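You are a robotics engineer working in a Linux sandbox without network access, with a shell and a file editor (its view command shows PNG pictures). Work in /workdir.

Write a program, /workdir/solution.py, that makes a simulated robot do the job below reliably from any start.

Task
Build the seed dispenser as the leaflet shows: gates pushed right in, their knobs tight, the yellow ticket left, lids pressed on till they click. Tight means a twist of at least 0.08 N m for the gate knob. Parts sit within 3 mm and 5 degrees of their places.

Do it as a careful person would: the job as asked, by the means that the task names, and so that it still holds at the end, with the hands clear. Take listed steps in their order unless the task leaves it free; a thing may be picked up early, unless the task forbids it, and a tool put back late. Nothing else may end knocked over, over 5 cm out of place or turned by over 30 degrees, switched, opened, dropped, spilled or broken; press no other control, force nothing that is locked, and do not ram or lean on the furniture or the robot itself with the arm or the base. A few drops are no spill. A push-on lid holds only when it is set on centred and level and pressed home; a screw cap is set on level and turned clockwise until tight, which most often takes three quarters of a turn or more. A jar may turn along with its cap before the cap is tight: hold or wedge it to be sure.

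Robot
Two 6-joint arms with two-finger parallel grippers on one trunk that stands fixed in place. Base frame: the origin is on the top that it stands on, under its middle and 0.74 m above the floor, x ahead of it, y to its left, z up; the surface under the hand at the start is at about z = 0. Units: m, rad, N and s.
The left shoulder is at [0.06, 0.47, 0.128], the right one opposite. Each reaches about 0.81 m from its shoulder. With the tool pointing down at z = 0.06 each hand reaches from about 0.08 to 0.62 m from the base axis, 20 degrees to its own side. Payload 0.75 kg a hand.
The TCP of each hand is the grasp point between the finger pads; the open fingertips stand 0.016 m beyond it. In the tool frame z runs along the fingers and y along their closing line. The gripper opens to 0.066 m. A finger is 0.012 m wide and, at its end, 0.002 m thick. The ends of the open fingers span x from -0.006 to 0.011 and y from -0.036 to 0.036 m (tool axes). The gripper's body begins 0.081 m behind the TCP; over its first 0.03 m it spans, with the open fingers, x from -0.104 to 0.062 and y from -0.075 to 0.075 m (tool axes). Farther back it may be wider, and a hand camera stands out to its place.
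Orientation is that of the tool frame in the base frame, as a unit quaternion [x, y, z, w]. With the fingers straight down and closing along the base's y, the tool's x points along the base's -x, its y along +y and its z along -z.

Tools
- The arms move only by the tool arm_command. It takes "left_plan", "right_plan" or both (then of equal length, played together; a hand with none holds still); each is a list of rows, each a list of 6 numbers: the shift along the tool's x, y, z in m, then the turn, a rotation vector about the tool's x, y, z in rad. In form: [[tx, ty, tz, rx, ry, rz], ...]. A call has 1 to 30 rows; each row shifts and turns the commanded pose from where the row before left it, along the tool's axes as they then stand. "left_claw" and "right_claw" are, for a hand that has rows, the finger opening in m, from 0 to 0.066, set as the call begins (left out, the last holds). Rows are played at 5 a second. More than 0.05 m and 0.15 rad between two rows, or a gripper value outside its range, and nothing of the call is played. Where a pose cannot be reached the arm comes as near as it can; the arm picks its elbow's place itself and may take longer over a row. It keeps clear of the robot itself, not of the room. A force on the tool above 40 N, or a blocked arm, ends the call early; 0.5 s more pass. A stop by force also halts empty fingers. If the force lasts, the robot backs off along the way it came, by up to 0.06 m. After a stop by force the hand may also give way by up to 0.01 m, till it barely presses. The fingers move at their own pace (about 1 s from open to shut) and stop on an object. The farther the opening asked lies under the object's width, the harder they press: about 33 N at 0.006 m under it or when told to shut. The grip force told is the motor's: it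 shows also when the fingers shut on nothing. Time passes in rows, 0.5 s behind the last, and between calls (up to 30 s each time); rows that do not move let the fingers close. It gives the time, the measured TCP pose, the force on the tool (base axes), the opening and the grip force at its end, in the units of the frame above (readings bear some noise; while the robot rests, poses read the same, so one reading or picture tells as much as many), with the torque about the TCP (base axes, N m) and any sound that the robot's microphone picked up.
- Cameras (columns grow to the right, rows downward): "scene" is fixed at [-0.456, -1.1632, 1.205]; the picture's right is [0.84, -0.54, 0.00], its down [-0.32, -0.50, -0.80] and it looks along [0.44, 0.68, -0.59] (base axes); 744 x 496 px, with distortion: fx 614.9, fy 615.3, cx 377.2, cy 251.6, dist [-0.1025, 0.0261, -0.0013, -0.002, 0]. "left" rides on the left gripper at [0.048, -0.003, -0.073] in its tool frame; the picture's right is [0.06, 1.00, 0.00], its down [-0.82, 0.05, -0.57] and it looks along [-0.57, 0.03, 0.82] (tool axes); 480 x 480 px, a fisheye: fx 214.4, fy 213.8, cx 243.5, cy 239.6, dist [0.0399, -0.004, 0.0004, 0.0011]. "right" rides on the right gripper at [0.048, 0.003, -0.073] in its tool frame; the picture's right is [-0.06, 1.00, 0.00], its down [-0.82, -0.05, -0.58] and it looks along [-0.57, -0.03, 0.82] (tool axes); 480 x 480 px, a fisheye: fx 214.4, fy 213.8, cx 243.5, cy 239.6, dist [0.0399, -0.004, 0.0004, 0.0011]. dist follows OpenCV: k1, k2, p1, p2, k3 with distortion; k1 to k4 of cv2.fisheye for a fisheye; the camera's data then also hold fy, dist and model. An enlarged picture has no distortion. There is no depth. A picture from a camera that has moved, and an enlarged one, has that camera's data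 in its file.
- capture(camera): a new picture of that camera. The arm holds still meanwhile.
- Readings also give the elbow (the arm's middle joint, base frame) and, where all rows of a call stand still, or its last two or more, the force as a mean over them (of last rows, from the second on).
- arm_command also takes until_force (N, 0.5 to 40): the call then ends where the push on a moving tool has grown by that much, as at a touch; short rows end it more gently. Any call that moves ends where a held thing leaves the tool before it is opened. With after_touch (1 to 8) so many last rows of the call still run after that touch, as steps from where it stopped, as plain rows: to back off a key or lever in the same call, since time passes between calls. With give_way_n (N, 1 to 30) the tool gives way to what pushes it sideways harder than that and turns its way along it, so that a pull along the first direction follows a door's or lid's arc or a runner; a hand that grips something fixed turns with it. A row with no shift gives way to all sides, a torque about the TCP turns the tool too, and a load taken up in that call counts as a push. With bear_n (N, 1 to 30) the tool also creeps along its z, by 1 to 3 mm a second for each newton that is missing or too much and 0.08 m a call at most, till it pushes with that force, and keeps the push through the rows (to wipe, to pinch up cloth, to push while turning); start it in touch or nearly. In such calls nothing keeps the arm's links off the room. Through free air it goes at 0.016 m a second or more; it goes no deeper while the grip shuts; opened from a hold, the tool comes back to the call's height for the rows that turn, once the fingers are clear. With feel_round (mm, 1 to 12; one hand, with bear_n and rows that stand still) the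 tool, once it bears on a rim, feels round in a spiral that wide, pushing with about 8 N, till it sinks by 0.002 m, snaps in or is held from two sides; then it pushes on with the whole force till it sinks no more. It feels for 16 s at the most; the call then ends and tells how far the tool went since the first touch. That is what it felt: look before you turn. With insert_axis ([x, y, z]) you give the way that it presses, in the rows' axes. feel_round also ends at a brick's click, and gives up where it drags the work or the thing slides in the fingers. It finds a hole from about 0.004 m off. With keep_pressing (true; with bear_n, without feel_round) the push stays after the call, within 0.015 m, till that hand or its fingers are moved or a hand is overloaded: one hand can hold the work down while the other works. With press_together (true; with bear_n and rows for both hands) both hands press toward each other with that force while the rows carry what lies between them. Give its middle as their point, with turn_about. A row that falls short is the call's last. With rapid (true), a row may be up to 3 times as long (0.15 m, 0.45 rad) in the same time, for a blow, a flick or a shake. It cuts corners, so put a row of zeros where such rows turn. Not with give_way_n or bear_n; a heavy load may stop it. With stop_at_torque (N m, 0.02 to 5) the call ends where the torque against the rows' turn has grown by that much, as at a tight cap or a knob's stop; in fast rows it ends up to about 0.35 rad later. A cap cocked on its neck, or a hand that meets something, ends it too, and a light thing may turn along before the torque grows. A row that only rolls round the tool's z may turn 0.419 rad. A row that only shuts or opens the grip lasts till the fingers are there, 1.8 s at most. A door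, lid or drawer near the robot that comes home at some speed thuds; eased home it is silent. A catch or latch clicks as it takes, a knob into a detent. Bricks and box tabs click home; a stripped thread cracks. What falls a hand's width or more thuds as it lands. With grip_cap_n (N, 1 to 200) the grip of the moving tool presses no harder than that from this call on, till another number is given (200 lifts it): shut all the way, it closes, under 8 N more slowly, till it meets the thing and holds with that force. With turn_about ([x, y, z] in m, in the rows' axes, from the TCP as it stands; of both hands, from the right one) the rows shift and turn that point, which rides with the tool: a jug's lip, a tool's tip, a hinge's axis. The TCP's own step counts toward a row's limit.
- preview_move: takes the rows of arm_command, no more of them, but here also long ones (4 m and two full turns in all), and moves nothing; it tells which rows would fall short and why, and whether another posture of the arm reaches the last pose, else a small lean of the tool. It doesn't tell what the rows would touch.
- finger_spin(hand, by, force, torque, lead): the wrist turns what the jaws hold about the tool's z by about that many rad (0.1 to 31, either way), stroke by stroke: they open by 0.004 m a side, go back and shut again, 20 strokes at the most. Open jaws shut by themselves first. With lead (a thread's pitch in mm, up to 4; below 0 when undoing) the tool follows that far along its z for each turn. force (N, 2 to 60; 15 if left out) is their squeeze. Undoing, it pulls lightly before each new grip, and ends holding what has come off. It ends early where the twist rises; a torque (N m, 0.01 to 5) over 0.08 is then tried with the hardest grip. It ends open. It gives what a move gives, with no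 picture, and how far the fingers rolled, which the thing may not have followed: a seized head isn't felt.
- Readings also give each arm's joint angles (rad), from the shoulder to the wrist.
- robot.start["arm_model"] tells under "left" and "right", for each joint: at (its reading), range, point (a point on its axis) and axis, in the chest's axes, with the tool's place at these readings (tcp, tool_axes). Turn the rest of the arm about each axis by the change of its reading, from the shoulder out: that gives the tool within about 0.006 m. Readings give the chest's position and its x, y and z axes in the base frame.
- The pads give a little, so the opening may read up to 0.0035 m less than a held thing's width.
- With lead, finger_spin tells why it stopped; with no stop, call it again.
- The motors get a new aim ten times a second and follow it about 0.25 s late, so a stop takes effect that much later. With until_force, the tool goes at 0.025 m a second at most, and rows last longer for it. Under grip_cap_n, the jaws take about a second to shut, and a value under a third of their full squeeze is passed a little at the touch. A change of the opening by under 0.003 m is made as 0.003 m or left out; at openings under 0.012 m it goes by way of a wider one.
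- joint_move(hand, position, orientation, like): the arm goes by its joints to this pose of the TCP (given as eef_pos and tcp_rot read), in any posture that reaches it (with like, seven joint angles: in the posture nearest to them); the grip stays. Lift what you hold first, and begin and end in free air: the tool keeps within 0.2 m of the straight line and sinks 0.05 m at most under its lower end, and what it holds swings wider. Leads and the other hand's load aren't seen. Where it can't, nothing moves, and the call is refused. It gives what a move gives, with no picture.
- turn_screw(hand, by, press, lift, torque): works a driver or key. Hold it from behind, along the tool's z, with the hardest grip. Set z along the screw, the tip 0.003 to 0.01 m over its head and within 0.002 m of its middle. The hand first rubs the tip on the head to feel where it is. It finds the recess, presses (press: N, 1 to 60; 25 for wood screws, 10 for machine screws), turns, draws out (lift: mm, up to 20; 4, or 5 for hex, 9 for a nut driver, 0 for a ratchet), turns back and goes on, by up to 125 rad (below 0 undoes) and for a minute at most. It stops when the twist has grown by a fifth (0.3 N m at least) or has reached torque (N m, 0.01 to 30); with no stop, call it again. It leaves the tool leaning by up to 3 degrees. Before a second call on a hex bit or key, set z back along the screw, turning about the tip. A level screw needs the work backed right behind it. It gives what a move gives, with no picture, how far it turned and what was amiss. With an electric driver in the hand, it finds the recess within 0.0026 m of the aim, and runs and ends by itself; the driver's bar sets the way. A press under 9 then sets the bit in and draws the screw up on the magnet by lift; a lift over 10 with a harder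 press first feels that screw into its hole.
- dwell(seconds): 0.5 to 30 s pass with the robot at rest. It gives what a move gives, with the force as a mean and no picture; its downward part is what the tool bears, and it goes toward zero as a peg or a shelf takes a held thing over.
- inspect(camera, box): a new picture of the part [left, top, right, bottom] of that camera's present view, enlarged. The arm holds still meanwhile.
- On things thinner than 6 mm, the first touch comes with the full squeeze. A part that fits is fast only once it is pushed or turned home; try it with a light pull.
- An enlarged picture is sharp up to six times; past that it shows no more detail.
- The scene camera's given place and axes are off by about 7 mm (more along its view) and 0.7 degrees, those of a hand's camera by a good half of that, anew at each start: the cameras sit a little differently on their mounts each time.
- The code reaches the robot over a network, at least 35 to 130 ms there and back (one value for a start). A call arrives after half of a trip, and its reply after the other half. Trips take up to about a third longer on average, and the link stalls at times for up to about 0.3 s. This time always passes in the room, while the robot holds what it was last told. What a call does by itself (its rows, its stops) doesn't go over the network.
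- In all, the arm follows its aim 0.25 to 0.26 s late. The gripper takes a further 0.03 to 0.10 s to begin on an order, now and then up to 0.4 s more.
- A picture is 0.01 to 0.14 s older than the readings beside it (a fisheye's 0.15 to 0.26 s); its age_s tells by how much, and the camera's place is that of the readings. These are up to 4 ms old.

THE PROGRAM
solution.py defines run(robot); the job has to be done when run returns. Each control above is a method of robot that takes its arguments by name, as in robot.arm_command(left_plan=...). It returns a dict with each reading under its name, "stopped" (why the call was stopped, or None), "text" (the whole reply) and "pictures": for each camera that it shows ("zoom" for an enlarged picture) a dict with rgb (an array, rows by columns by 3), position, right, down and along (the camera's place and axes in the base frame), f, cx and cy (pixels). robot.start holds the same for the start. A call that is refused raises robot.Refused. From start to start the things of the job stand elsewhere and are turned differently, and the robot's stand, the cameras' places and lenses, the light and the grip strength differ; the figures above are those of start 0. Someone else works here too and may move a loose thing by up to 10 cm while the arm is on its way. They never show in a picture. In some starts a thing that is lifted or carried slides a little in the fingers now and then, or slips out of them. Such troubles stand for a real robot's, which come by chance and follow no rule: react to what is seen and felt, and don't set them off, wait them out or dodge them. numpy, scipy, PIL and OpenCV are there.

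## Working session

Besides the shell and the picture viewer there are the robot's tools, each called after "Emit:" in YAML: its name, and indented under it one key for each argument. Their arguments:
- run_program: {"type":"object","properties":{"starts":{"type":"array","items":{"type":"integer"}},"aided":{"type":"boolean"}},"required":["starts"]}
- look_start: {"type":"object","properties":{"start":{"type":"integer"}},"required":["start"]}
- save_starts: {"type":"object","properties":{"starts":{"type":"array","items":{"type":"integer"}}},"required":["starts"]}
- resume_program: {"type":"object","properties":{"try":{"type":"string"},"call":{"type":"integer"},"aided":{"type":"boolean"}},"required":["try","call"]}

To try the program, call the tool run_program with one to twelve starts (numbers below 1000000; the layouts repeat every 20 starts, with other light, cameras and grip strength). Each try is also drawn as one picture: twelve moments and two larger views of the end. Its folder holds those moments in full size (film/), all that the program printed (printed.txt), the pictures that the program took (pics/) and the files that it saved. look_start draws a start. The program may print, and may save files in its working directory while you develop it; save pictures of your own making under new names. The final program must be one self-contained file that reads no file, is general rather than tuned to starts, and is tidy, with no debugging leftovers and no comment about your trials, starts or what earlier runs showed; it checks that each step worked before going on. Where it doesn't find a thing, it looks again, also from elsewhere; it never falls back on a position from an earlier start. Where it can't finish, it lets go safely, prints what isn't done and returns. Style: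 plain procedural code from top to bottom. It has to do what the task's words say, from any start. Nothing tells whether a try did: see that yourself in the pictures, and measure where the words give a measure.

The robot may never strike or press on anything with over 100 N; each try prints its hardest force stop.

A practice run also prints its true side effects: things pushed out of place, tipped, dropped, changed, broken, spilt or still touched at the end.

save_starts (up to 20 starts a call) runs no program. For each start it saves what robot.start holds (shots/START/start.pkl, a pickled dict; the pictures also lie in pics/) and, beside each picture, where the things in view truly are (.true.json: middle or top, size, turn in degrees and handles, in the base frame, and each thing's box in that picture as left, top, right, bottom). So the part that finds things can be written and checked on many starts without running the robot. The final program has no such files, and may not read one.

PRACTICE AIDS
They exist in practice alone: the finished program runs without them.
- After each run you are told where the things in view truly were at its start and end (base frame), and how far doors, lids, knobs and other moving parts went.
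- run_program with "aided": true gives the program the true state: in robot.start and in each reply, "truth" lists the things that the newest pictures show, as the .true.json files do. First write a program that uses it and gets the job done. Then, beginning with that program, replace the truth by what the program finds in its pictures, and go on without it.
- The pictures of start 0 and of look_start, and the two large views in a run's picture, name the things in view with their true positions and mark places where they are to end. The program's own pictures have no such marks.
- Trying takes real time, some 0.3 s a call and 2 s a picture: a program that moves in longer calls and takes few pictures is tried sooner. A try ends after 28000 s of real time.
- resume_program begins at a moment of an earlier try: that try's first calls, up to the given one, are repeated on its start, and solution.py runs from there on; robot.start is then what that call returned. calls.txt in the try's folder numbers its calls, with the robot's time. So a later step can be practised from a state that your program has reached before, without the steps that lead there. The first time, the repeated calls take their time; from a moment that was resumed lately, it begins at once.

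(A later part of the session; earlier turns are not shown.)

```bash
cd /workdir; cat src/c_kin.py src/d_edge.py src/e_belief.py
```

```text
# ---------------------------------------------------------------- the arms' kinematics

HANDS = ("left", "right")
SHOULDER = {"left": np.array([0.06, 0.47, 0.128]), "right": np.array([0.06, -0.47, 0.128])}
MIRROR = {"left": np.array([-1, 1, 1, -1, 1, -1]), "right": np.ones(6)}
UPPER_ARM, FOREARM, WRIST = np.array([0.05955, 0, 0.3]), 0.3, 0.1997
LINKS = np.array([[0, 0, 0], [0, 0, 0], UPPER_ARM, [0, 0, FOREARM], [0, 0, 0], [0, 0, 0]])
AXES = np.eye(3)[[2, 1, 1, 2, 1, 2]]
LOWEST = np.array([-2.95, -1.75, 0.45, -2.95, -1.75, -2.95])
HIGHEST = np.array([2.95, 1.17, 2.9, 2.95, 2.14, 2.95])


def arm_frames(hand, q):
    """The tool's pose at the joint angles q, and the place and axis of each joint."""
    R, at = np.eye(3), SHOULDER[hand]
    places, axes = [], []
    for link, axis, sign, angle in zip(LINKS, AXES, MIRROR[hand], q):
        at = at + R @ link
        places.append(at)
        axes.append(R @ axis * sign)
        R = R @ turn(axis * sign * angle)
    T = np.eye(4)
    T[:3, :3], T[:3, 3] = R, at + WRIST * R[:, 2]
    return T, np.array(places), np.array(axes)


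def tool_at(hand, q):
    return arm_frames(hand, q)[0]


def jacobian(hand, q):
    """How the tool moves (base axes) with each joint."""
    T, places, axes = arm_frames(hand, q)
    return np.vstack([np.cross(axes, T[:3, 3] - places).T, axes.T])


def postures(hand, T):
    """The joint angles that put the tool at each of the poses T with the wrist bent down; nan where there are none."""
    x, y, z = (T[:, :3, 3] - WRIST * T[:, :3, 2] - SHOULDER[hand]).T
    upper, lean = np.linalg.norm(UPPER_ARM), np.arctan2(UPPER_ARM[0], UPPER_ARM[2])
    cosine = (x * x + y * y + z * z - upper ** 2 - FOREARM ** 2) / (2 * upper * FOREARM)
    bend, waist = np.arccos(cosine.clip(-1, 1)), np.arctan2(y, x)
    shoulder = np.arctan2(np.hypot(x, y), z) - np.arctan2(FOREARM * np.sin(bend), upper + FOREARM * cosine) - lean
    c, s, down, out = np.cos(waist), np.sin(waist), np.cos(shoulder + bend + lean), np.sin(shoulder + bend + lean)
    M = np.array([[c * down, s * down, -out], [-s, c, 0 * c], [c * out, s * out, down]]).transpose(2, 0, 1) @ T[:, :3, :3]
    q = MIRROR[hand] * np.array([waist, shoulder, bend + lean, np.arctan2(M[:, 1, 2], M[:, 0, 2]),
                                 np.arccos(M[:, 2, 2].clip(-1, 1)), np.arctan2(M[:, 2, 1], -M[:, 2, 0])]).T
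    q[(np.abs(cosine) > 1) | (q < LOWEST).any(1) | (q > HIGHEST).any(1) | (q[:, 4] < 0.25)] = np.nan
    return q


def joints_for(hand, T):
    q = postures(hand, T[None])[0]
    return None if np.isnan(q[0]) else q


def read_joints(reply, hand):
    """The joint angles of a reply, refined by its finer reading of the tool's place."""
    q = np.array(reply[hand + "_joint angles"])[[0, 1, 3, 4, 5, 6]]
    J = jacobian(hand, q)[:3]
    miss = reply[hand + "_eef_pos"] - tool_at(hand, q)[:3, 3]
    return q + J.T @ np.linalg.solve(J @ J.T + 0.01 * np.eye(3), miss)


def camera_pose(picture):
    u, _, v = np.linalg.svd(np.c_[picture["right"], picture["down"], picture["along"]])
    C = np.eye(4)
    C[:3, :3], C[:3, 3] = u @ v, picture["position"]
    return C


def pointing(x, y, z, yaw=0.0, tilt=0.0):
    """A tool pose with the fingers down, closing along y and the camera in front, turned by yaw and
    then tilted about the closing line so that the fingers point away from the camera's side."""
    return pose(x, y, z, yaw, 180 - tilt)


def weight_on_joints(hand, q):
    """Roughly the torque that the arm's own weight puts on each joint."""
    T, places, axes = arm_frames(hand, q)
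    torque = np.zeros(6)
    for weight, at, joints in ((8, places[1:3].mean(0), 2), (7, places[2:4].mean(0), 3), (9, places[3] + 0.07 * T[:3, 2], 6)):
        arm = at - places[:joints]
        torque[:joints] += weight * (arm[:, 0] * axes[:joints, 1] - arm[:, 1] * axes[:joints, 0])
    return torque


# ---------------------------------------------------------------- fitting models to pictures

def project(view, points):
    return points[..., :2] / points[..., 2:] * view["f"] + [view["cx"], view["cy"]]


def prepare(picture):
    """Adds the picture's tones, stretched in the shadows, and the grain of their slopes."""
    view = dict(picture)
    view["tone"] = cv2.GaussianBlur(np.log(picture["rgb"].astype(np.float32) + 40), (0, 0), 0.7)
    slope = np.linalg.norm(view["tone"][:, 2:] - view["tone"][:, :-2], axis=2) / 2
    view["grain"] = max(0.003, float(np.median(slope)))
    return view


def sight(view, model, T, blockers=(), margin=3):
    """The model's visible crease points at the pose T (camera frame), with their picture normals and
    how far they move along these for a small motion of the model."""
    X = carry(T, model["points"])
    X[:, 2] = X[:, 2].clip(0.005)
    uv = project(view, X)
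    size = view["rgb"].shape[1::-1]
    index = np.flatnonzero((X[:, 2] > 0.01) & (uv > margin).all(1) & (uv < np.subtract(size, margin + 1)).all(1))
    index = index[~hidden(model["points"][index], inv(T)[:3, 3], model["opaque"])]
    for other, U in blockers:
        back = inv(U)
        index = index[~hidden(carry(back, X[index]), back[:3, 3], other["opaque"])]
    X, uv = X[index], uv[index]
    way = model["tangents"][index] @ T[:3, :3].T
    flat = way[:, :2] - X[:, :2] / X[:, 2:] * way[:, 2:]
    length = np.linalg.norm(flat, axis=1) + 1e-9
    normal = np.c_[-flat[:, 1], flat[:, 0]] / length[:, None]
    pull = np.c_[normal, -(normal * X[:, :2]).sum(1) / X[:, 2]] * (view["f"] / X[:, 2:]) @ T[:3, :3]
    return {"index": index, "uv": uv, "normal": normal, "weight": length.clip(0, 1),
            "J": np.c_[pull, np.cross(model["points"][index], pull)]}


def edges_along(view, uv, normal, reach):
    """For each point, the strength (0 to 1) and exact offset of the picture's edges along its normal."""
    steps = np.arange(-reach - 2, reach + 3, dtype=np.float32)
    side = np.c_[normal[:, 1], -normal[:, 0]]
    slopes = []
    for aside in (-3, -1.5, 0, 1.5, 3):
        at = (uv + aside * side)[:, None, :] + steps[None, :, None] * normal[:, None, :]
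        line = cv2.remap(view["tone"], at.astype(np.float32), None, cv2.INTER_LINEAR, borderMode=cv2.BORDER_REPLICATE)
        slopes.append((line[:, 2:] - line[:, :-2]) / 2)
    slope = np.linalg.norm(sum(slopes), axis=2) / 5
    uneven = np.linalg.norm(slopes[0] + slopes[1] - slopes[3] - slopes[4], axis=2) / 4
    before, here, after = slope[:, :-2], slope[:, 1:-1], slope[:, 2:]
    clean = (here - uneven[:, 1:-1] - 0.5 * view["grain"]).clip(0)
    strength = np.where((here > before) & (here >= after), clean ** 2 / (clean ** 2 + (3 * view["grain"]) ** 2), 0)
    strength *= 0.6 + 0.4 * here / (here + 0.1)
    if "unexplained" in view:
        at = uv[:, None, :] + steps[None, 2:-2, None] * normal[:, None, :]
        strength *= cv2.remap(view["unexplained"], at.astype(np.float32), None, cv2.INTER_LINEAR)
    offset = steps[2:-2] + (0.5 * (after - before) / np.maximum(2 * here - before - after, 1e-6)).clip(-0.5, 0.5)
    return strength, offset


def gather(views, model, T, blockers):
    """sight() for several views, whose entry 'eye' is the camera's pose in the frame of T."""
    return [sight(v, model, inv(v["eye"]) @ T, [(m, inv(v["eye"]) @ U) for m, U in blockers]) for v in views]


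def measure(views, seen, reach):
    found = [edges_along(v, s["uv"], s["normal"], reach) for v, s in zip(views, seen) if len(s["uv"])]
    weight = np.concatenate([s["weight"] for s in seen])
    return np.vstack([f[0] for f in found]) * weight[:, None], np.vstack([f[1] for f in found]), weight


def attraction(strength, offset, width):
    """For each place along a point's normal: how well the best edge nearby suits, and where it is."""
    span = int(2.5 * width) + 1
    size = strength.shape[1]
    padded = np.pad(strength, ((0, 0), (span, span)))
    where = np.pad(offset, ((0, 0), (span, span)))
    best, power, target = np.zeros_like(strength), np.zeros_like(strength), np.zeros_like(offset)
    for k in range(2 * span + 1):
        value = padded[:, k:k + size] * np.float32(np.exp(-0.5 * ((k - span) / width) ** 2))
        better = value > best
        best = np.where(better, value, best)
        power = np.where(better, padded[:, k:k + size], power)
        target = np.where(better, where[:, k:k + size], target)
    return power, target


def settle(A, strength, offset, z, widths, keep, centre=0):
    """Moves many guesses z (whitened pose changes) to their nearest fits; the best come first."""
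    rows = np.arange(len(A))
    reach = strength.shape[1] // 2
    outer = (A[:, :, None] * A[:, None, :]).reshape(len(A), -1)
    share = min(1.0, 60 / len(A))
    for width, count in zip(widths, keep):
        power, target = attraction(strength, offset, width)
        for step in range(5):
            s = z @ A.T
            cell = np.rint(s + reach).astype(int).clip(0, 2 * reach)
            aim = target[rows, cell]
            w = power[rows, cell] * np.exp(-0.5 * ((aim - s) / width) ** 2) * share
            score = w.sum(1) - 0.25 * ((z + centre) ** 2).sum(1)
            if step in (0, 4):
                order = np.argsort(-score)[:count]
                z, w, aim, score = z[order], w[order], aim[order], score[order]
            if step < 4:
                w = w / width ** 2
                H = (w @ outer).reshape(len(z), A.shape[1], -1) + np.eye(A.shape[1])
                z = np.linalg.solve(H, ((w * aim) @ A - centre)[:, :, None])[:, :, 0]
    return z, score, H[0]


def polish(views, model, T, prior, root, blockers):
    """The nearest fit to T, its covariance, and how much of the model it finds in the pictures."""
    for widths in ((2.0, 1.2), (1.0, 0.7)):
        seen = gather(views, model, T, blockers)
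        J = np.vstack([s["J"] for s in seen])
        if len(J) < 12:
            return {"pose": T, "cov": root @ root.T, "match": 0.0, "score": 0.0, "count": len(J)}
        strength, offset, weight = measure(views, seen, 6)
        centre = np.linalg.solve(root, untwist(inv(prior) @ T))
        z, score, H = settle(J @ root, strength, offset, np.zeros((1, 6)), widths, (1, 1), centre)
        T = T @ twist(root @ z[0])
    near = (strength * np.exp(-0.5 * (offset - (J @ root @ z[0])[:, None]) ** 2)).max(1)
    match = near.sum() / weight.sum()
    return {"pose": T, "cov": root @ np.linalg.inv(H) @ root.T, "match": match, "count": len(J),
            "score": 60 * match - 0.25 * ((centre + z[0]) ** 2).sum()}


def fit(views, model, prior, cov, blockers=()):
    """The model's pose that suits the pictures best, near a prior pose with the covariance cov (model axes)."""
    root = np.linalg.cholesky(cov + 1e-12 * np.eye(6))
    seen = gather(views, model, prior, blockers)
    total = sum(len(s["uv"]) for s in seen)
    if total < 12:
        return {"pose": prior, "cov": cov, "match": 0.0, "score": 0.0, "count": total}
    dice = np.random.default_rng(0)
    for s in seen:
        chosen = dice.random(len(s["uv"])) < 400 / total
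        s.update({key: value[chosen] for key, value in s.items()})
    A = np.vstack([s["J"] for s in seen]) @ root
    blur = np.percentile(np.linalg.norm(A, axis=1), 80)
    strength, offset, _ = measure(views, seen, int(np.clip(3 * blur, 6, 90)))
    width = float(np.clip(blur / 5, 1.5, 5))
    z = dice.normal(size=(5000 if blur > 4 else 300, 6)) * 1.2
    z[0] = 0
    z = settle(A.astype(np.float32), strength, offset, z.astype(np.float32), (width, 0.6 * width + 0.4, 1.2), (300, 100, 60))[0]
    starts = []
    for guess in z:
        if len(starts) < 3 and all(np.sqrt(np.mean((A @ (guess - other)) ** 2)) > 1.5 for other in starts):
            starts.append(guess)
    fits = [polish(views, model, prior @ twist(root @ guess), prior, root, blockers) for guess in starts]
    return max(fits, key=lambda f: f["score"])


def edge_maps(view, cell):
    """For eight directions, how near each place of the picture lies to an edge that runs that way.
    The maps are coarser than the picture by the factor cell."""
    shrink = max(1.0, cell / 2.5)
    tone = view["tone"]
    if shrink > 1:
        tone = cv2.resize(tone, None, fx=1 / shrink, fy=1 / shrink, interpolation=cv2.INTER_AREA)
    gx, gy = cv2.Sobel(tone, cv2.CV_32F, 1, 0, scale=0.125), cv2.Sobel(tone, cv2.CV_32F, 0, 1, scale=0.125)
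    xx, yy, xy = [cv2.GaussianBlur(p.sum(2), (0, 0), 0.8) for p in (gx * gx, gy * gy, gx * gy)]
    power = np.hypot(xx - yy, 2 * xy)
    angle = 0.5 * np.arctan2(2 * xy, xx - yy)
    strength = power / (power + max(0.025, 4 * view["grain"]) ** 2)
    if "unexplained" in view:
        strength *= cv2.resize(view["unexplained"], strength.shape[::-1], interpolation=cv2.INTER_AREA)
    radius = cell / shrink
    disc = cv2.getStructuringElement(cv2.MORPH_ELLIPSE, (2 * int(0.5 * radius + 0.5) + 1,) * 2)
    maps = []
    for k in range(8):
        near = cv2.dilate(strength * np.cos(angle - k * np.pi / 8) ** 16, disc)
        near = cv2.GaussianBlur(near, (0, 0), 0.6 * radius) - 0.6 * cv2.GaussianBlur(near, (0, 0), 4 * radius)
        maps.append(np.pad(near[1:-1, 1:-1], 1))
    return np.array(maps), shrink


def sweep(view, model, around, reach, turn, step):
    """Yields likely poses of a model, the best first, that is shifted by up to reach (along x and y) and
    turned by up to turn degrees from the pose around, staying on its level."""
    back = inv(view["eye"])
    middle = carry(around, middle_of(model))
    depth = max(0.05, carry(back, middle * [1, 1, 0.5])[2])
    maps, shrink = edge_maps(view, step * view["f"] / depth)
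    rows, columns = maps.shape[1:]
    grid = np.stack(np.meshgrid(*[np.arange(-r, r + step / 2, step) for r in np.ones(2) * reach]), -1)
    shifts = (grid.reshape(-1, 2) @ back[:3, :2].T).astype(np.float32)
    radius = np.percentile(np.linalg.norm((carry(around, model["points"]) - middle)[:, :2], axis=1), 80)
    count = int(np.ceil(turn * DEG * radius / (1.3 * step)))
    found = []
    wide = dict(view, f=1.0, cx=50.0, cy=50.0, rgb=np.empty((100, 100, 0)))
    for yaw in np.linspace(-turn, turn, 2 * count + 1):
        T = pose(*middle, yaw) @ pose(*-middle) @ around
        seen = sight(wide, model, back @ T)
        usable = np.flatnonzero(seen["weight"] > 0.4)
        if len(usable) < 8:
            continue
        chosen = usable[np.linspace(0, len(usable) - 1, min(len(usable), 130)).astype(int)]
        layer = np.rint(np.arctan2(seen["normal"][chosen, 1], seen["normal"][chosen, 0]) * 8 / np.pi).astype(int) % 8
        X = carry(back @ T, model["points"][seen["index"][chosen]]).astype(np.float32)
        scale = np.float32(view["f"] / shrink) / (X[:, 2:] + shifts[:, 2]).clip(0.01)
        u = ((X[:, :1] + shifts[:, 0]) * scale + np.float32((view["cx"] + 0.5) / shrink)).clip(0, columns - 1)
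        v = ((X[:, 1:2] + shifts[:, 1]) * scale + np.float32((view["cy"] + 0.5) / shrink)).clip(0, rows - 1)
        cells = (layer[:, None].astype(np.int32) * rows + v.astype(np.int32)) * columns + u.astype(np.int32)
        score = maps.ravel()[cells].mean(0).reshape(grid.shape[:2])
        for i, j in np.argwhere((score == cv2.dilate(score, np.ones((5, 5)))) & (score > 0.4 * score.max())):
            found.append((score[i, j], pose(*grid[i, j]) @ T))
    best = []
    for score, T in sorted(found, key=lambda f: -f[0])[:600]:
        if all(np.linalg.norm(untwist(inv(T) @ other) * [1, 1, 1, radius, radius, radius]) > 3 * step for other in best):
            best.append(T)
            yield T


# ---------------------------------------------------------------- what is known about where things are
#
# One Kalman filter holds the arms' errors, the cameras' places and every part's pose in the frame of what
# carries it (the table, a hand or another part). Each entry has six uncertain numbers.

state = SimpleNamespace()
DRIFT = spread(0.8, 0.25)


class Trouble(Exception):
    """A step did not go as it should. After the message come the names of things that have gone astray."""


def believe(name, parent, value, cov):
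    """Starts a new estimate, independent of all others."""
    if name not in state.slot:
        state.slot[name] = slice(len(state.cov), len(state.cov) + 6)
        state.cov = np.pad(state.cov, (0, 6))
    slot = state.slot[name]
    state.cov[slot, :] = state.cov[:, slot] = 0
    state.cov[slot, slot] = cov
    state.value[name], state.parent[name] = value, parent


def loosen(name, cov):
    state.cov[state.slot[name], state.slot[name]] += cov


def start_beliefs(robot):
    state.robot, state.reply = robot, robot.start
    state.slot, state.value, state.parent, state.cov = {}, {}, {}, np.zeros((0, 0))
    state.q, state.aim, state.looked_from, state.way, state.droop, state.grip = {}, {}, {}, {}, {}, {}
    state.unsure, state.astray, state.doubts, state.clicked = set(HANDS), set(), [], False
    state.parked = {hand: False for hand in HANDS}
    state.things, state.mounted, state.furniture = [], {("foot", 0): "foot"}, [(POLE, np.eye(4))]
    state.lens = {hand: {key: robot.start["pictures"][hand][key] for key in ("f", "fy", "cx", "cy", "dist")} for hand in HANDS}
    for hand in HANDS:
        state.q[hand] = state.aim[hand] = state.looked_from[hand] = read_joints(robot.start, hand)
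        state.way[hand] = state.droop[hand] = np.zeros(6)
        mount = inv(tool_at(hand, state.q[hand])) @ camera_pose(robot.start["pictures"][hand])
        believe(hand + " offsets", None, np.zeros(6), np.eye(6) * (1.5 * DEG) ** 2)
        believe(hand + " sag", None, np.zeros(6), np.diag(np.array([0.01, 0.25, 0.35, 1, 1, 0.01]) * DEG) ** 2)
        believe(hand + " base", None, pose(*SHOULDER[hand]), spread(2, 0.3))
        believe(hand + " drift", None, np.eye(4), DRIFT)
        believe(hand + " camera", hand, mount, spread(3.5, 0.6))
        believe(hand + " fingers", hand, np.eye(4), spread((2, 0.3, 1), (0.3, 1, 0.3)))
    refresh()


def true_tool(hand, q):
    """Where the tool truly is when the joints read q."""
    T = tool_at(hand, q + state.value[hand + " offsets"] + state.value[hand + " sag"] * weight_on_joints(hand, q))
    T[:3, 3] -= SHOULDER[hand]
    return state.value[hand + " base"] @ T @ state.value[hand + " drift"]


def where(name):
    """A thing's believed pose in the base frame."""
    if name is None:
        return np.eye(4)
    if name in HANDS:
        return state.tool[name]
    return where(state.parent[name]) @ state.value[name]


def refresh():
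    state.tool = {hand: true_tool(hand, state.q[hand]) for hand in HANDS}


def dependence(name):
    """How a thing's pose (as a motion in the base frame) depends on the filter's numbers."""
    if name is None:
        return np.zeros((6, len(state.cov)))
    if name not in HANDS:
        J = dependence(state.parent[name])
        J[:, state.slot[name]] = adjoint(where(name))
        return J
    J = dependence(None)
    _, places, axes = arm_frames(name, state.q[name])
    J[:, state.slot[name + " offsets"]] = np.vstack([np.cross(places, axes).T, axes.T])
    J[:, state.slot[name + " sag"]] = J[:, state.slot[name + " offsets"]] * weight_on_joints(name, state.q[name])
    J[:, state.slot[name + " base"]] = adjoint(state.value[name + " base"])
    J[:, state.slot[name + " drift"]] = adjoint(where(name))
    return J


def relative(name, other):
    """How a thing's pose against another's depends on the filter's numbers, and its covariance (own axes)."""
    H = adjoint(inv(where(name))) @ (dependence(name) - dependence(other))
    return H, H @ state.cov @ H.T


def let_drift():
    """What is left of an arm's error after calibration changes as the arm moves."""
    for hand in HANDS:
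        moved = np.linalg.norm((state.q[hand] - state.looked_from[hand]) * [1, 1, 1, 0.6, 0.6, 0.4])
        if moved < 1e-3:
            continue
        kept = 0.99 * np.exp(-0.5 * (moved / 0.35) ** 2)
        name = hand + " drift"
        state.value[name] = twist(kept * untwist(state.value[name]))
        state.cov[state.slot[name], :] *= kept
        state.cov[:, state.slot[name]] *= kept
        loosen(name, (1 - kept ** 2) * DRIFT)
        state.looked_from[hand] = state.q[hand]
    refresh()


def absorb(H, information, pull):
    """Takes in a measurement of H times the filter's numbers, given as its information matrix and vector."""
    PH = state.cov @ H.T
    gain = PH @ np.linalg.inv(np.eye(6) + information @ H @ PH)
    change = gain @ pull
    state.cov -= gain @ information @ PH.T
    state.cov = (state.cov + state.cov.T) / 2
    for name, slot in state.slot.items():
        value = state.value[name]
        state.value[name] = value + change[slot] if value.ndim == 1 else value @ twist(change[slot])
    refresh()


def carried_by(name, carrier):
    while name is not None and name != carrier:
        name = state.parent.get(name)
    return name == carrier


def with_contents(name):
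    return [other for other in state.things if other == name] + \
           [other for other in state.things if other != name and carried_by(other, name)]


def held_in(hand):
    return [name for name in state.things if state.parent[name] == hand]


def opening_of(hand):
    return state.reply[hand + "_opening"]


def hand_bodies(T, opening):
    return [(FINGERS[s], T @ pose(0, s * opening / 2)) for s in SIDES] + [(PALM, T)]


def link_bodies(hand, q):
    _, places, axes = arm_frames(hand, q)
    bodies = []
    for start, end in ((places[1], places[2]), (places[2], places[3])):
        along = (end - start) / np.linalg.norm(end - start)
        T = pose(*start)
        T[:3, :3] = np.c_[np.cross(axes[1], along), axes[1], along]
        bodies.append((ARM_LINK, T))
    return bodies


def arm_bodies(hand):
    return hand_bodies(where(hand), opening_of(hand)) + link_bodies(hand, state.q[hand])


def thing_bodies(but=()):
    return [(MODELS[kind_of(name)], where(name)) for name in state.things if name not in but]


def other_hand(hand):
    return HANDS[1 - HANDS.index(hand)]
```

```bash
cd /workdir; cat src/f_move.py src/g_look.py
```

```text
# ---------------------------------------------------------------- moving

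# How far a joint's command goes before the joint turns back.
FRICTION = np.array([0.08, 0, 0.15, 0.15, 0.15, 0.15]) * DEG
# How far a joint hangs below its command for each N m that it bears, by what it last did.
SAG_LIFTING, SAG_RESTING, SAG_LOWERING = 0.25 * DEG, 0.12 * DEG, 0.05 * DEG
PARKED = {"left": pointing(0.27, 0.42, 0.26), "right": pointing(0.25, -0.36, 0.26)}


def note(reply):
    state.reply = reply
    state.clicked = state.clicked or any(sound in reply["text"] for sound in ("click", "snap"))
    for hand in HANDS:
        state.q[hand] = read_joints(reply, hand)
    refresh()
    return reply


def joints_to(hand, T):
    """The joint readings at which the tool is truly at T, or None if it is out of reach."""
    wanted = T
    for attempt in range(3):
        q = joints_for(hand, wanted)
        if q is None:
            return None
        wanted = wanted @ inv(true_tool(hand, q)) @ T
    return joints_for(hand, wanted)


def reach_for(hand, T):
    q = joints_to(hand, T)
    if q is None:
        raise Trouble("the %s arm can't reach where it has to" % hand)
    return q


def span(hand, a, b):
    """How far the tool's far ends move between two sets of joint angles."""
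    d = untwist(inv(tool_at(hand, a)) @ tool_at(hand, b))
    return max(np.linalg.norm(d[:3]), 0.25 * np.linalg.norm(d[3:]), 0.25 * np.abs(b - a).max())


def subdivide(hand, path, step):
    points = [path[0]]
    for end in path[1:]:
        start = points[-1]
        middle = (start + end) / 2
        count = int(np.ceil((span(hand, start, middle) + span(hand, middle, end)) / step - 1e-6))
        points += [start + (end - start) * (k + 1) / count for k in range(count)]
    return points


def lose_aim(hand):
    """After a stop, or a move that the robot made by itself, its command is known only roughly."""
    state.aim[hand] = state.q[hand]
    state.unsure.add(hand)


def regain_aim(hand):
    if hand in state.unsure:
        state.unsure.remove(hand)
        T, state.aim[hand] = tool_at(hand, state.q[hand]), state.q[hand]
        note(state.robot.joint_move(hand=hand, position=T[:3, 3].tolist(),
                                    orientation=Rotation.from_matrix(T[:3, :3]).as_quat().tolist()))


def send(hand, path, step=0.025, rest=0, claw=None):
    """Commands the arm along joint angles, at most step a row, and then rests for some rows."""
    poses = [tool_at(hand, q) for q in subdivide(hand, [state.aim[hand]] + list(path), step)]
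    rows = [untwist(inv(a) @ b).tolist() for a, b in zip(poses, poses[1:])] + [[0.0] * 6] * max(rest, 2 - len(poses))
    for first in range(0, len(rows), 30):
        order = {hand + "_plan": rows[first:first + 30]}
        if claw is not None:
            order[hand + "_claw"] = float(np.clip(claw, 0, 0.066))
        if note(state.robot.arm_command(**order))["stopped"]:
            lose_aim(hand)
            raise Trouble("the %s arm was stopped: %s" % (hand, state.reply["stopped"]))
    state.aim[hand] = path[-1]


def set_claw(hand, opening):
    send(hand, [state.aim[hand]], rest=2, claw=opening)
    for attempt in range(4):
        before = opening_of(hand)
        send(hand, [state.aim[hand]])
        if abs(opening_of(hand) - before) < 0.0004:
            break


def shoulder_slack(hand, way):
    """How far the shoulder's command has to go before the joint follows it down (way 1) or up (way -1)."""
    sag, load = (state.q[hand] - state.aim[hand])[1], weight_on_joints(hand, state.q[hand])[1]
    return way * max(0, way * (sag - load * (SAG_LOWERING if way > 0 else 0.95 * SAG_LIFTING)))


def slack(hand, change):
    """What a change of the joints needs on top to get over their friction."""
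    way = np.sign(change) * (np.abs(change) > np.array([0.02, 0.1, 0.02, 0.02, 0.02, 0.02]) * DEG)
    extra = np.where(way != state.way[hand], way * FRICTION, 0)
    state.way[hand] = np.where(way != 0, way, state.way[hand])
    extra[1] = shoulder_slack(hand, way[1])
    return extra


def nudge(hand, T, point=(0, 0, 0)):
    """Moves the command by as much as a point of the tool is off its place at the true pose T.
    The shoulder turns back only with a jerk, so the other joints make small moves of that kind for it."""
    here = where(hand)
    skewed = untwist(inv(here) @ T)[3:]
    U = here @ twist(np.r_[0, 0, 0, 0.7 * skewed * max(0, 1 - 0.25 * DEG / (np.linalg.norm(skewed) + 1e-9))])
    U[:3, 3] += carry(T, point) - carry(U, point)
    change = reach_for(hand, U) - reach_for(hand, here)
    if abs(change[1]) < 0.4 * DEG and abs(shoulder_slack(hand, np.sign(change[1]))) > 0.7 * DEG:
        J = jacobian(hand, state.q[hand])
        J = np.vstack([J[:3] - skew(here[:3, :3] @ point) @ J[3:], 0.06 * J[3:]])
        change = np.linalg.lstsq(J * [1, 0, 1, 1, 1, 1], J @ change, rcond=None)[0]
    send(hand, [state.aim[hand] + change + slack(hand, change)], 0.01)


def steer(hand, T, point=(0, 0, 0), within=1.0, tries=5):
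    """Brings a point of the tool to within so many mm of its place at the pose T."""
    for attempt in range(tries):
        if np.abs(carry(T, point) - carry(where(hand), point)).max() < within * MM:
            break
        nudge(hand, T, point)


def glide(hand, T, step=0.012, rest=0):
    """A straight move to the true pose T."""
    start = where(hand)
    change = untwist(inv(start) @ T)
    count = max(1, int(np.ceil(max(np.linalg.norm(change[:3]), 0.25 * np.linalg.norm(change[3:])) / step)))
    path = [reach_for(hand, start @ twist(change * k / count)) for k in range(count + 1)]
    offset = state.aim[hand] - path[0] + slack(hand, path[-1] - path[0])
    send(hand, [q + offset for q in path[1:]], 0.03, rest)


def relax(hand):
    """Takes the push off the arm, so that it doesn't spring when the fingers open."""
    sag = SAG_RESTING * weight_on_joints(hand, state.q[hand]) * [0, 1, 1, 0, 0, 0]
    send(hand, [state.q[hand] + state.droop[hand] - sag], 0.006)


def raised(T, height):
    return pose(0, 0, height) @ T


def backed(T, distance):
    return T @ pose(0, 0, -distance)


# ---------------------------------------------------------------- keeping clear

def as_obstacles(bodies):
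    """Bodies with the bounds that make a quick first test."""
    return {"bodies": [(model, inv(T)) for model, T in bodies],
            "low": np.array([carry(T, corners_of(model)).min(0) for model, T in bodies]),
            "high": np.array([carry(T, corners_of(model)).max(0) for model, T in bodies])}


def obstacles_for(hand, but=(), other_arm=True, extra=()):
    """All that a hand must not meet."""
    bodies = thing_bodies(list(but) + held_in(hand)) + state.furniture + state.keep_out + list(extra)
    return as_obstacles(bodies + (arm_bodies(other_hand(hand)) if other_arm else []))


def some_points(model):
    return model["points"][::max(1, len(model["points"]) // 200)]


def gap_to(model, points, enough):
    points = points[((points > model["low"] - enough) & (points < model["high"] + enough)).all(1)]
    return (model["planes"][:, :, :3] @ points.T + model["planes"][:, :, 3:]).max(1).min() if len(points) else enough


def clearance(bodies, obstacles, enough=0.02, floor=True):
    """The least gap between some bodies and the obstacles or the table, told up to enough."""
    least = enough
    for model, T in bodies:
        points = carry(T, some_points(model))
        least = min(least, points[:, 2].min() if floor else least)
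        near = (obstacles["low"] < points.max(0) + enough).all(1) & (obstacles["high"] > points.min(0) - enough).all(1)
        for k in np.flatnonzero(near):
            other, back = obstacles["bodies"][k]
            least = min(least, gap_to(other, carry(back, points), enough),
                        gap_to(model, carry(inv(back @ T), some_points(other)), enough))
    return least


def arm_clearance(hand, q, obstacles, opening=None):
    T = true_tool(hand, q)
    bodies = hand_bodies(T, opening_of(hand) if opening is None else opening) + link_bodies(hand, q)
    return clearance(bodies + [(MODELS[kind_of(name)], T @ state.value[name]) for name in held_in(hand)], obstacles, 0.03)


def lifted(q, angle):
    """The same posture with the upper arm drawn back, which raises the hand and brings it in."""
    return (q + np.array([0, -1, 0.25, 0, 0.5, 0]) * angle).clip(LOWEST, HIGHEST)


def straightened(path, free):
    """A path without its needless corners, and without its start."""
    if len(path) < 2:
        return []
    farthest = next((k for k in range(len(path) - 1, 1, -1) if free(path[0], path[k])), 1)
    return [path[farthest]] + straightened(path[farthest:], free)


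def wander(start, goal, free):
    """A way between two postures, found by growing a random tree from each, or None."""
    dice, trees = np.random.default_rng(0), ([[start]], [[goal]])
    for count in range(500):
        grown, other = trees[count % 2], trees[1 - count % 2]
        target = lifted(dice.normal((start + goal) / 2, 0.5), 0.3).clip(LOWEST + [0, 0, 0.2, 0, 2.2, 0], HIGHEST)
        way = min(grown, key=lambda w: np.linalg.norm(w[-1] - target))
        q = way[-1] + (target - way[-1]) * min(1, dice.uniform(0.1, 0.5) / np.linalg.norm(target - way[-1]))
        if free(way[-1], q):
            grown.append(way + [q])
            back = min(other, key=lambda w: np.linalg.norm(w[-1] - q))
            if free(q, back[-1]):
                whole = (grown[-1] + back[::-1])[::-1 if count % 2 else 1]
                return straightened(whole, free)
    return None


def find_path(hand, goal):
    """Joint angles by which the arm gets to the goal in free air, or None."""
    start, obstacles = state.q[hand], obstacles_for(hand)
    ends = [(true_tool(hand, q)[:3, 3], arm_clearance(hand, q, obstacles)) for q in (start, goal)]

    def free(a, b):
        for q in subdivide(hand, [a, b], 0.015)[1:]:
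            at = true_tool(hand, q)[:3, 3]
            needed = min([0.024] + [0.7 * gap + 0.12 * np.linalg.norm(at - end) - 0.001 for end, gap in ends])
            if arm_clearance(hand, q, obstacles) < needed:
                return False
        return True

    def ways_out(q):
        ways = []
        for back, up in ((0, 0), (0.06, 0), (0.13, 0), (0, 0.07), (0, 0.14)):
            first = joints_for(hand, raised(backed(tool_at(hand, q), back), up)) if back or up else q
            if first is not None and free(q, first):
                for angle in (0, 0.1, 0.2, 0.35, 0.5, 0.7, 0.9):
                    if not free(first, lifted(first, angle)):
                        break
                    ways.append((3 * (back + up) + angle, [first, lifted(first, angle)]))
        return ways

    if free(start, goal):
        return [goal]
    pairs = [(a + b, out, home) for (a, out), (b, home) in product(ways_out(start), ways_out(goal))]
    for _, out, home in sorted(pairs, key=lambda pair: pair[0])[:150]:
        if free(out[-1], home[-1]):
            return out + home[::-1] + [goal]
    return wander(start, goal, free)


def travel(hand, T, claw=None, rest=2):
    """Takes the tool through free air to the true pose T."""
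    regain_aim(hand)
    goal = reach_for(hand, T)
    path = find_path(hand, goal)
    if path is None and not state.parked[other_hand(hand)]:
        park(other_hand(hand))
        path = find_path(hand, goal)
    if path is None:
        raise Trouble("the %s arm has no free way" % hand)
    state.parked[hand] = False
    path = subdivide(hand, [state.q[hand]] + path, 0.028)
    last = path[max(0, len(path) - 2)]
    path = path[:-1] + [last + (goal - last) * share for share in (0.6, 0.9, 1)]
    send(hand, [q - np.where(q < before, SAG_LIFTING, SAG_LOWERING) * weight_on_joints(hand, q) * [0, 1, 1, 0, 0, 0]
                for before, q in zip(path, path[1:])], 0.035, rest, claw)
    state.way[hand] = np.sign(goal - last)
    state.droop[hand] = (goal - state.q[hand]) * [0, 0, 0, 1, 1, 1]
    if rest and span(hand, goal, state.q[hand]) > 0.03:
        raise Trouble("the %s arm is held up" % hand)


def park(hand):
    if not state.parked[hand]:
        state.parked[hand] = True
        travel(hand, PARKED[hand], rest=0)
        state.parked[hand] = True


# ---------------------------------------------------------------- looking

GOOD_MATCH = 0.35
SLIPPING = spread((4, 0.2, 4), (1, 6, 1))


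def convinces(found):
    """Whether enough of a model's edges were found; of a large model a smaller share will do."""
    return found["count"] >= 20 and found["match"] > min(GOOD_MATCH, 0.22 + 3 / np.sqrt(found["count"]))


def fisheye_pixels(hand, rays):
    lens = state.lens[hand]
    K = np.array([[lens["f"], 0, lens["cx"]], [0, lens["fy"], lens["cy"]], [0, 0, 1]])
    return cv2.fisheye.distortPoints(np.array([rays], float), K, np.array(lens["dist"], float))[0]


def photograph(hand, points, margin=0.06):
    """An enlarged picture that shows these points."""
    let_drift()
    X = carry(inv(where(hand + " camera")), points)
    rays = (X[:, :2] / X[:, 2:].clip(0.02)).clip(-1.9, 1.9)
    middle = (rays.min(0) + rays.max(0)) / 2
    half = np.maximum((rays.max(0) - rays.min(0)) / 2 + margin, 0.12)
    a, b, c, d = fisheye_pixels(hand, middle + half * [(-1, -1), (1, -1), (-1, 1), (1, 1)])
    window = np.clip([max(a[0], c[0]), max(a[1], b[1]), min(b[0], d[0]), min(c[1], d[1])], [0, 0, 20, 20], [460, 460, 480, 480])
    window[2:] = np.maximum(window[2:], window[:2] + 20)
    view = prepare(state.robot.inspect(camera=hand, box=[int(round(v)) for v in window])["pictures"]["zoom"])
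    view["hand"] = hand
    return view


def outline_of(names):
    return np.vstack([carry(where(name), corners_of(MODELS[kind_of(name)])) for name in names])


def in_the_way(eye, model, T, bodies):
    """Those of the bodies that may hide some of a model from the eye."""
    target = carry(T, middle_of(model)) - eye
    distance = np.linalg.norm(target)
    kept = []
    for other, U in bodies:
        centre = carry(U, middle_of(other)) - eye
        along = np.clip(centre @ target / distance ** 2, 0, 1)
        if np.linalg.norm(centre - along * target) < radius_of(other) + along * radius_of(model):
            kept.append((other, U))
    return kept


def blockers_for(view, model, T, but):
    hand = view["hand"]
    bodies = thing_bodies(but) + state.furniture + arm_bodies(hand)[:2] + arm_bodies(other_hand(hand))
    return in_the_way(where(hand + " camera")[:3, 3], model, T, bodies)


def body_of(names):
    """One model of several things, in the frame of the first."""
    if len(names) == 1:
        return MODELS[kind_of(names[0])]
    back = inv(where(names[0]))
    return merge([(MODELS[kind_of(name)], back @ where(name)) for name in names])


def placed(view):
    return dict(view, eye=where(view["hand"] + " camera"))


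def fit_in(view, model, T, cov, blockers, start=None):
    """A fit to one picture, with what the picture alone tells. With a start, it looks no farther than that."""
    if start is None:
        found = fit([placed(view)], model, T, cov, blockers)
    else:
        found = polish([placed(view)], model, start, T, np.linalg.cholesky(cov), blockers)
    information = np.linalg.inv(found["cov"]) - np.linalg.inv(cov)
    return dict(found, information=information, slope=np.linalg.solve(cov, untwist(inv(T) @ found["pose"])))


def accept(view, name, found, floor, centre):
    """Updates the beliefs by a fit, which is trusted to no better than the covariance floor about a point of the model."""
    change = untwist(inv(where(name)) @ found["pose"])
    about = adjoint(pose(*centre))
    soften = np.linalg.inv(np.eye(6) + found["information"] @ (about @ floor @ about.T + np.diag(0.05 * change) ** 2))
    absorb(relative(name, view["hand"] + " camera")[0], soften @ found["information"],
           soften @ (found["information"] @ change + found["slope"]))


def overlaps(model, T, but):
    """Whether a model at T would stand where a known thing stands."""
    standing = [name for name in state.things if name not in but and state.parent[name] is None]
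    points = carry(T, (middle_of(model) + some_points(model) * 3) / 4)
    for other, U in state.furniture + [(MODELS[kind_of(name)], where(name)) for name in standing]:
        local = carry(inv(U), points)
        if ((local > other["low"] - [0, 0, 0.1]) & (local < other["high"] + [0, 0, 0.1])).all(1).mean() > 0.1:
            return True
    return False


def without_known(view, but):
    """The same picture, in which the edges of the known things no longer count."""
    mask = np.ones(view["tone"].shape[:2], np.float32)
    for name in state.things:
        if name not in but:
            model, T = MODELS[kind_of(name)], where(name)
            for u, v in gather([placed(view)], model, T, blockers_for(view, model, T, list(but) + [name]))[0]["uv"]:
                cv2.circle(mask, (round(u), round(v)), 3, 0.2, -1)
    return dict(view, unexplained=mask)


def shown_share(eye, model, T, bodies):
    """How much of a model's side that faces the eye is left in sight by the bodies."""
    points = carry(T, some_points(model))
    clear = ~hidden(some_points(model), carry(inv(T), eye), model["opaque"])
    count = clear.sum()
    for other, U in in_the_way(eye, model, T, bodies):
        clear &= ~hidden(carry(inv(U), points), carry(inv(U), eye), other["opaque"])
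    return clear.sum() / max(1, count)


def rated_fit(view, model, T, cov, but):
    """A fit whose merit also falls where little of the model is in the picture."""
    found = fit_in(view, model, T, cov, blockers_for(view, model, T, but))
    facing = (~hidden(model["points"], carry(inv(T), placed(view)["eye"][:3, 3]), model["opaque"])).sum()
    return dict(found, merit=found["match"] * min(1, found["count"] / max(1, 0.6 * facing)))


def guesses(view, model, around, reach, turns, cov, but, most=6):
    """Fits of a model that is shifted along the table and turned on it from a pose, the best first.
    Unless the known things' edges are masked, places where these stand are left out."""
    likely = sweep(placed(view), model, around, reach, turns, step=min(0.004, max(0.002, radius_of(model) / 14)))
    free = (T for T in likely if "unexplained" in view or not overlaps(model, T, but))
    return sorted((rated_fit(view, model, T, cov, but) for T in islice(free, most)), key=lambda found: -found["merit"])


def sense(view, names, floor=spread(0.2, 0.2)):
    """Fits things, taken as one body, near where they are believed to be. Tells whether they are there."""
    model, T = body_of(names), where(names[0])
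    cov = 1.5 * relative(names[0], view["hand"] + " camera")[1] + spread(0.3, 0.2)
    doubt = np.sqrt(np.trace(T[:2, :3] @ cov[:3, :3] @ T[:2, :3].T))
    if doubt > 0.012 and state.parent[names[0]] is None:
        limit = in_own_axes(T, spread((4, 4, 1000), (90, 90, 3)), middle_of(model))
        narrowed = np.linalg.inv(np.linalg.inv(cov) + np.linalg.inv(limit))
        found = (guesses(view, model, T, min(0.08, 2.5 * doubt), 8, narrowed, names) + [{"count": 0}])[0]
    else:
        found = fit_in(view, model, T, cov, blockers_for(view, model, T, names))
    if convinces(found):
        accept(view, names[0], found, floor, middle_of(model))
    return convinces(found)


def about_pinch(name, cov):
    """A covariance about the pinch point, in the tool's axes, told in the axes of the held part."""
    A = adjoint(inv(PINCH @ state.value[name]))
    return A @ cov @ A.T


def leeway_of(name):
    """How far a part may have shifted unnoticed: a covariance, and poses into which it may have swung."""
    if state.parent[name] not in HANDS:
        return spread((0.1, 0.1, 4), 0.1) if kind_of(name) == "pane" else spread(3.5, 3), []
    pinch = where(state.parent[name]) @ inv(PINCH)
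    return about_pinch(name, SLIPPING), [pinch @ pose(pitch=angle) @ inv(pinch) @ where(name) for angle in (-45, -30, -15, 15, 30, 45)]


def sense_together(views, name):
    """Fits a part to the pictures of both hands at once, which leaves less room for a false fit. If it suits
    them clearly better somewhere within its leeway, it has shifted. Tells whether it was seen."""
    def doubt(view):
        return 1.5 * relative(name, view["hand"] + " camera")[1] + spread(0.3, 0.2)

    def best_near(T, cov):
        T = fit([placed(view) for view in views], model, T, cov, blockers)["pose"]
        fits = [fit_in(view, model, T, spread(0.6, 0.4), blockers, T) for view in views]
        return {"pose": T, "match": sum(f["match"] * f["count"] for f in fits) / max(20, sum(f["count"] for f in fits))}

    model, cov, seen = body_of(with_contents(name)), min(map(doubt, views), key=np.trace), False
    blockers = [body for view in views for body in blockers_for(view, model, where(name), with_contents(name))]
    leeway, swings = leeway_of(name)
    best, shifted = best_near(where(name), cov), best_near(where(name), cov + leeway)
    if max(best["match"], shifted["match"]) < GOOD_MATCH + 0.05:
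        shifted = max([shifted] + [best_near(T, cov + leeway) for T in swings], key=lambda found: found["match"])
    if shifted["match"] > max(GOOD_MATCH, 1.1 * best["match"] + 0.02):
        believe(name, state.parent[name], inv(where(state.parent[name])) @ shifted["pose"], cov + leeway / 9)
        best = shifted
    for view in views if best["match"] > 0.8 * GOOD_MATCH else ():
        found = fit_in(view, model, where(name), doubt(view), blockers, best["pose"])
        if convinces(found):
            accept(view, name, found, spread(0.2, 0.25), middle_of(model))
            seen = True
    return seen


def calibrate_fingers(hand):
    """Finds where the camera truly sits on the hand, by the fingers that it sees."""
    for opening in (0.066, 0.03):
        set_claw(hand, opening)
        model, name = finger_creases(opening_of(hand)), hand + " fingers"
        view = photograph(hand, carry(where(name), model["points"]))
        for attempt in range(2):
            cov = relative(name, hand + " camera")[1] + spread(0.3, 0.2)
            found = fit_in(view, model, where(name), cov, ())
            if found["match"] > GOOD_MATCH:
                accept(view, name, found, spread(0.15, 0.15), (0, 0, 0))
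    set_claw(hand, 0.066)


def viewpoints(hand, target, distance, tilt):
    """Reachable tool poses from which the hand's camera looks at a point past the fingers, the handiest first."""
    obstacles, found = obstacles_for(hand), []
    ahead = np.degrees(np.arctan2(*(target - SHOULDER[hand])[1::-1]))
    for lean in (0, 15, 30, 45, 60, 75):
        for aside in (0, -25, 25, -50, 50, -75, 75):
            T = pointing(*target, ahead + aside, lean) @ pose(-0.045, 0, 0.073 - distance)
            q = joints_to(hand, T)
            if q is not None and q[2] > 0.6 and arm_clearance(hand, q, obstacles) > 0.025:
                found.append((abs(lean - tilt) + 0.3 * abs(aside), T))
    return [T for _, T in sorted(found, key=lambda f: f[0])]
```

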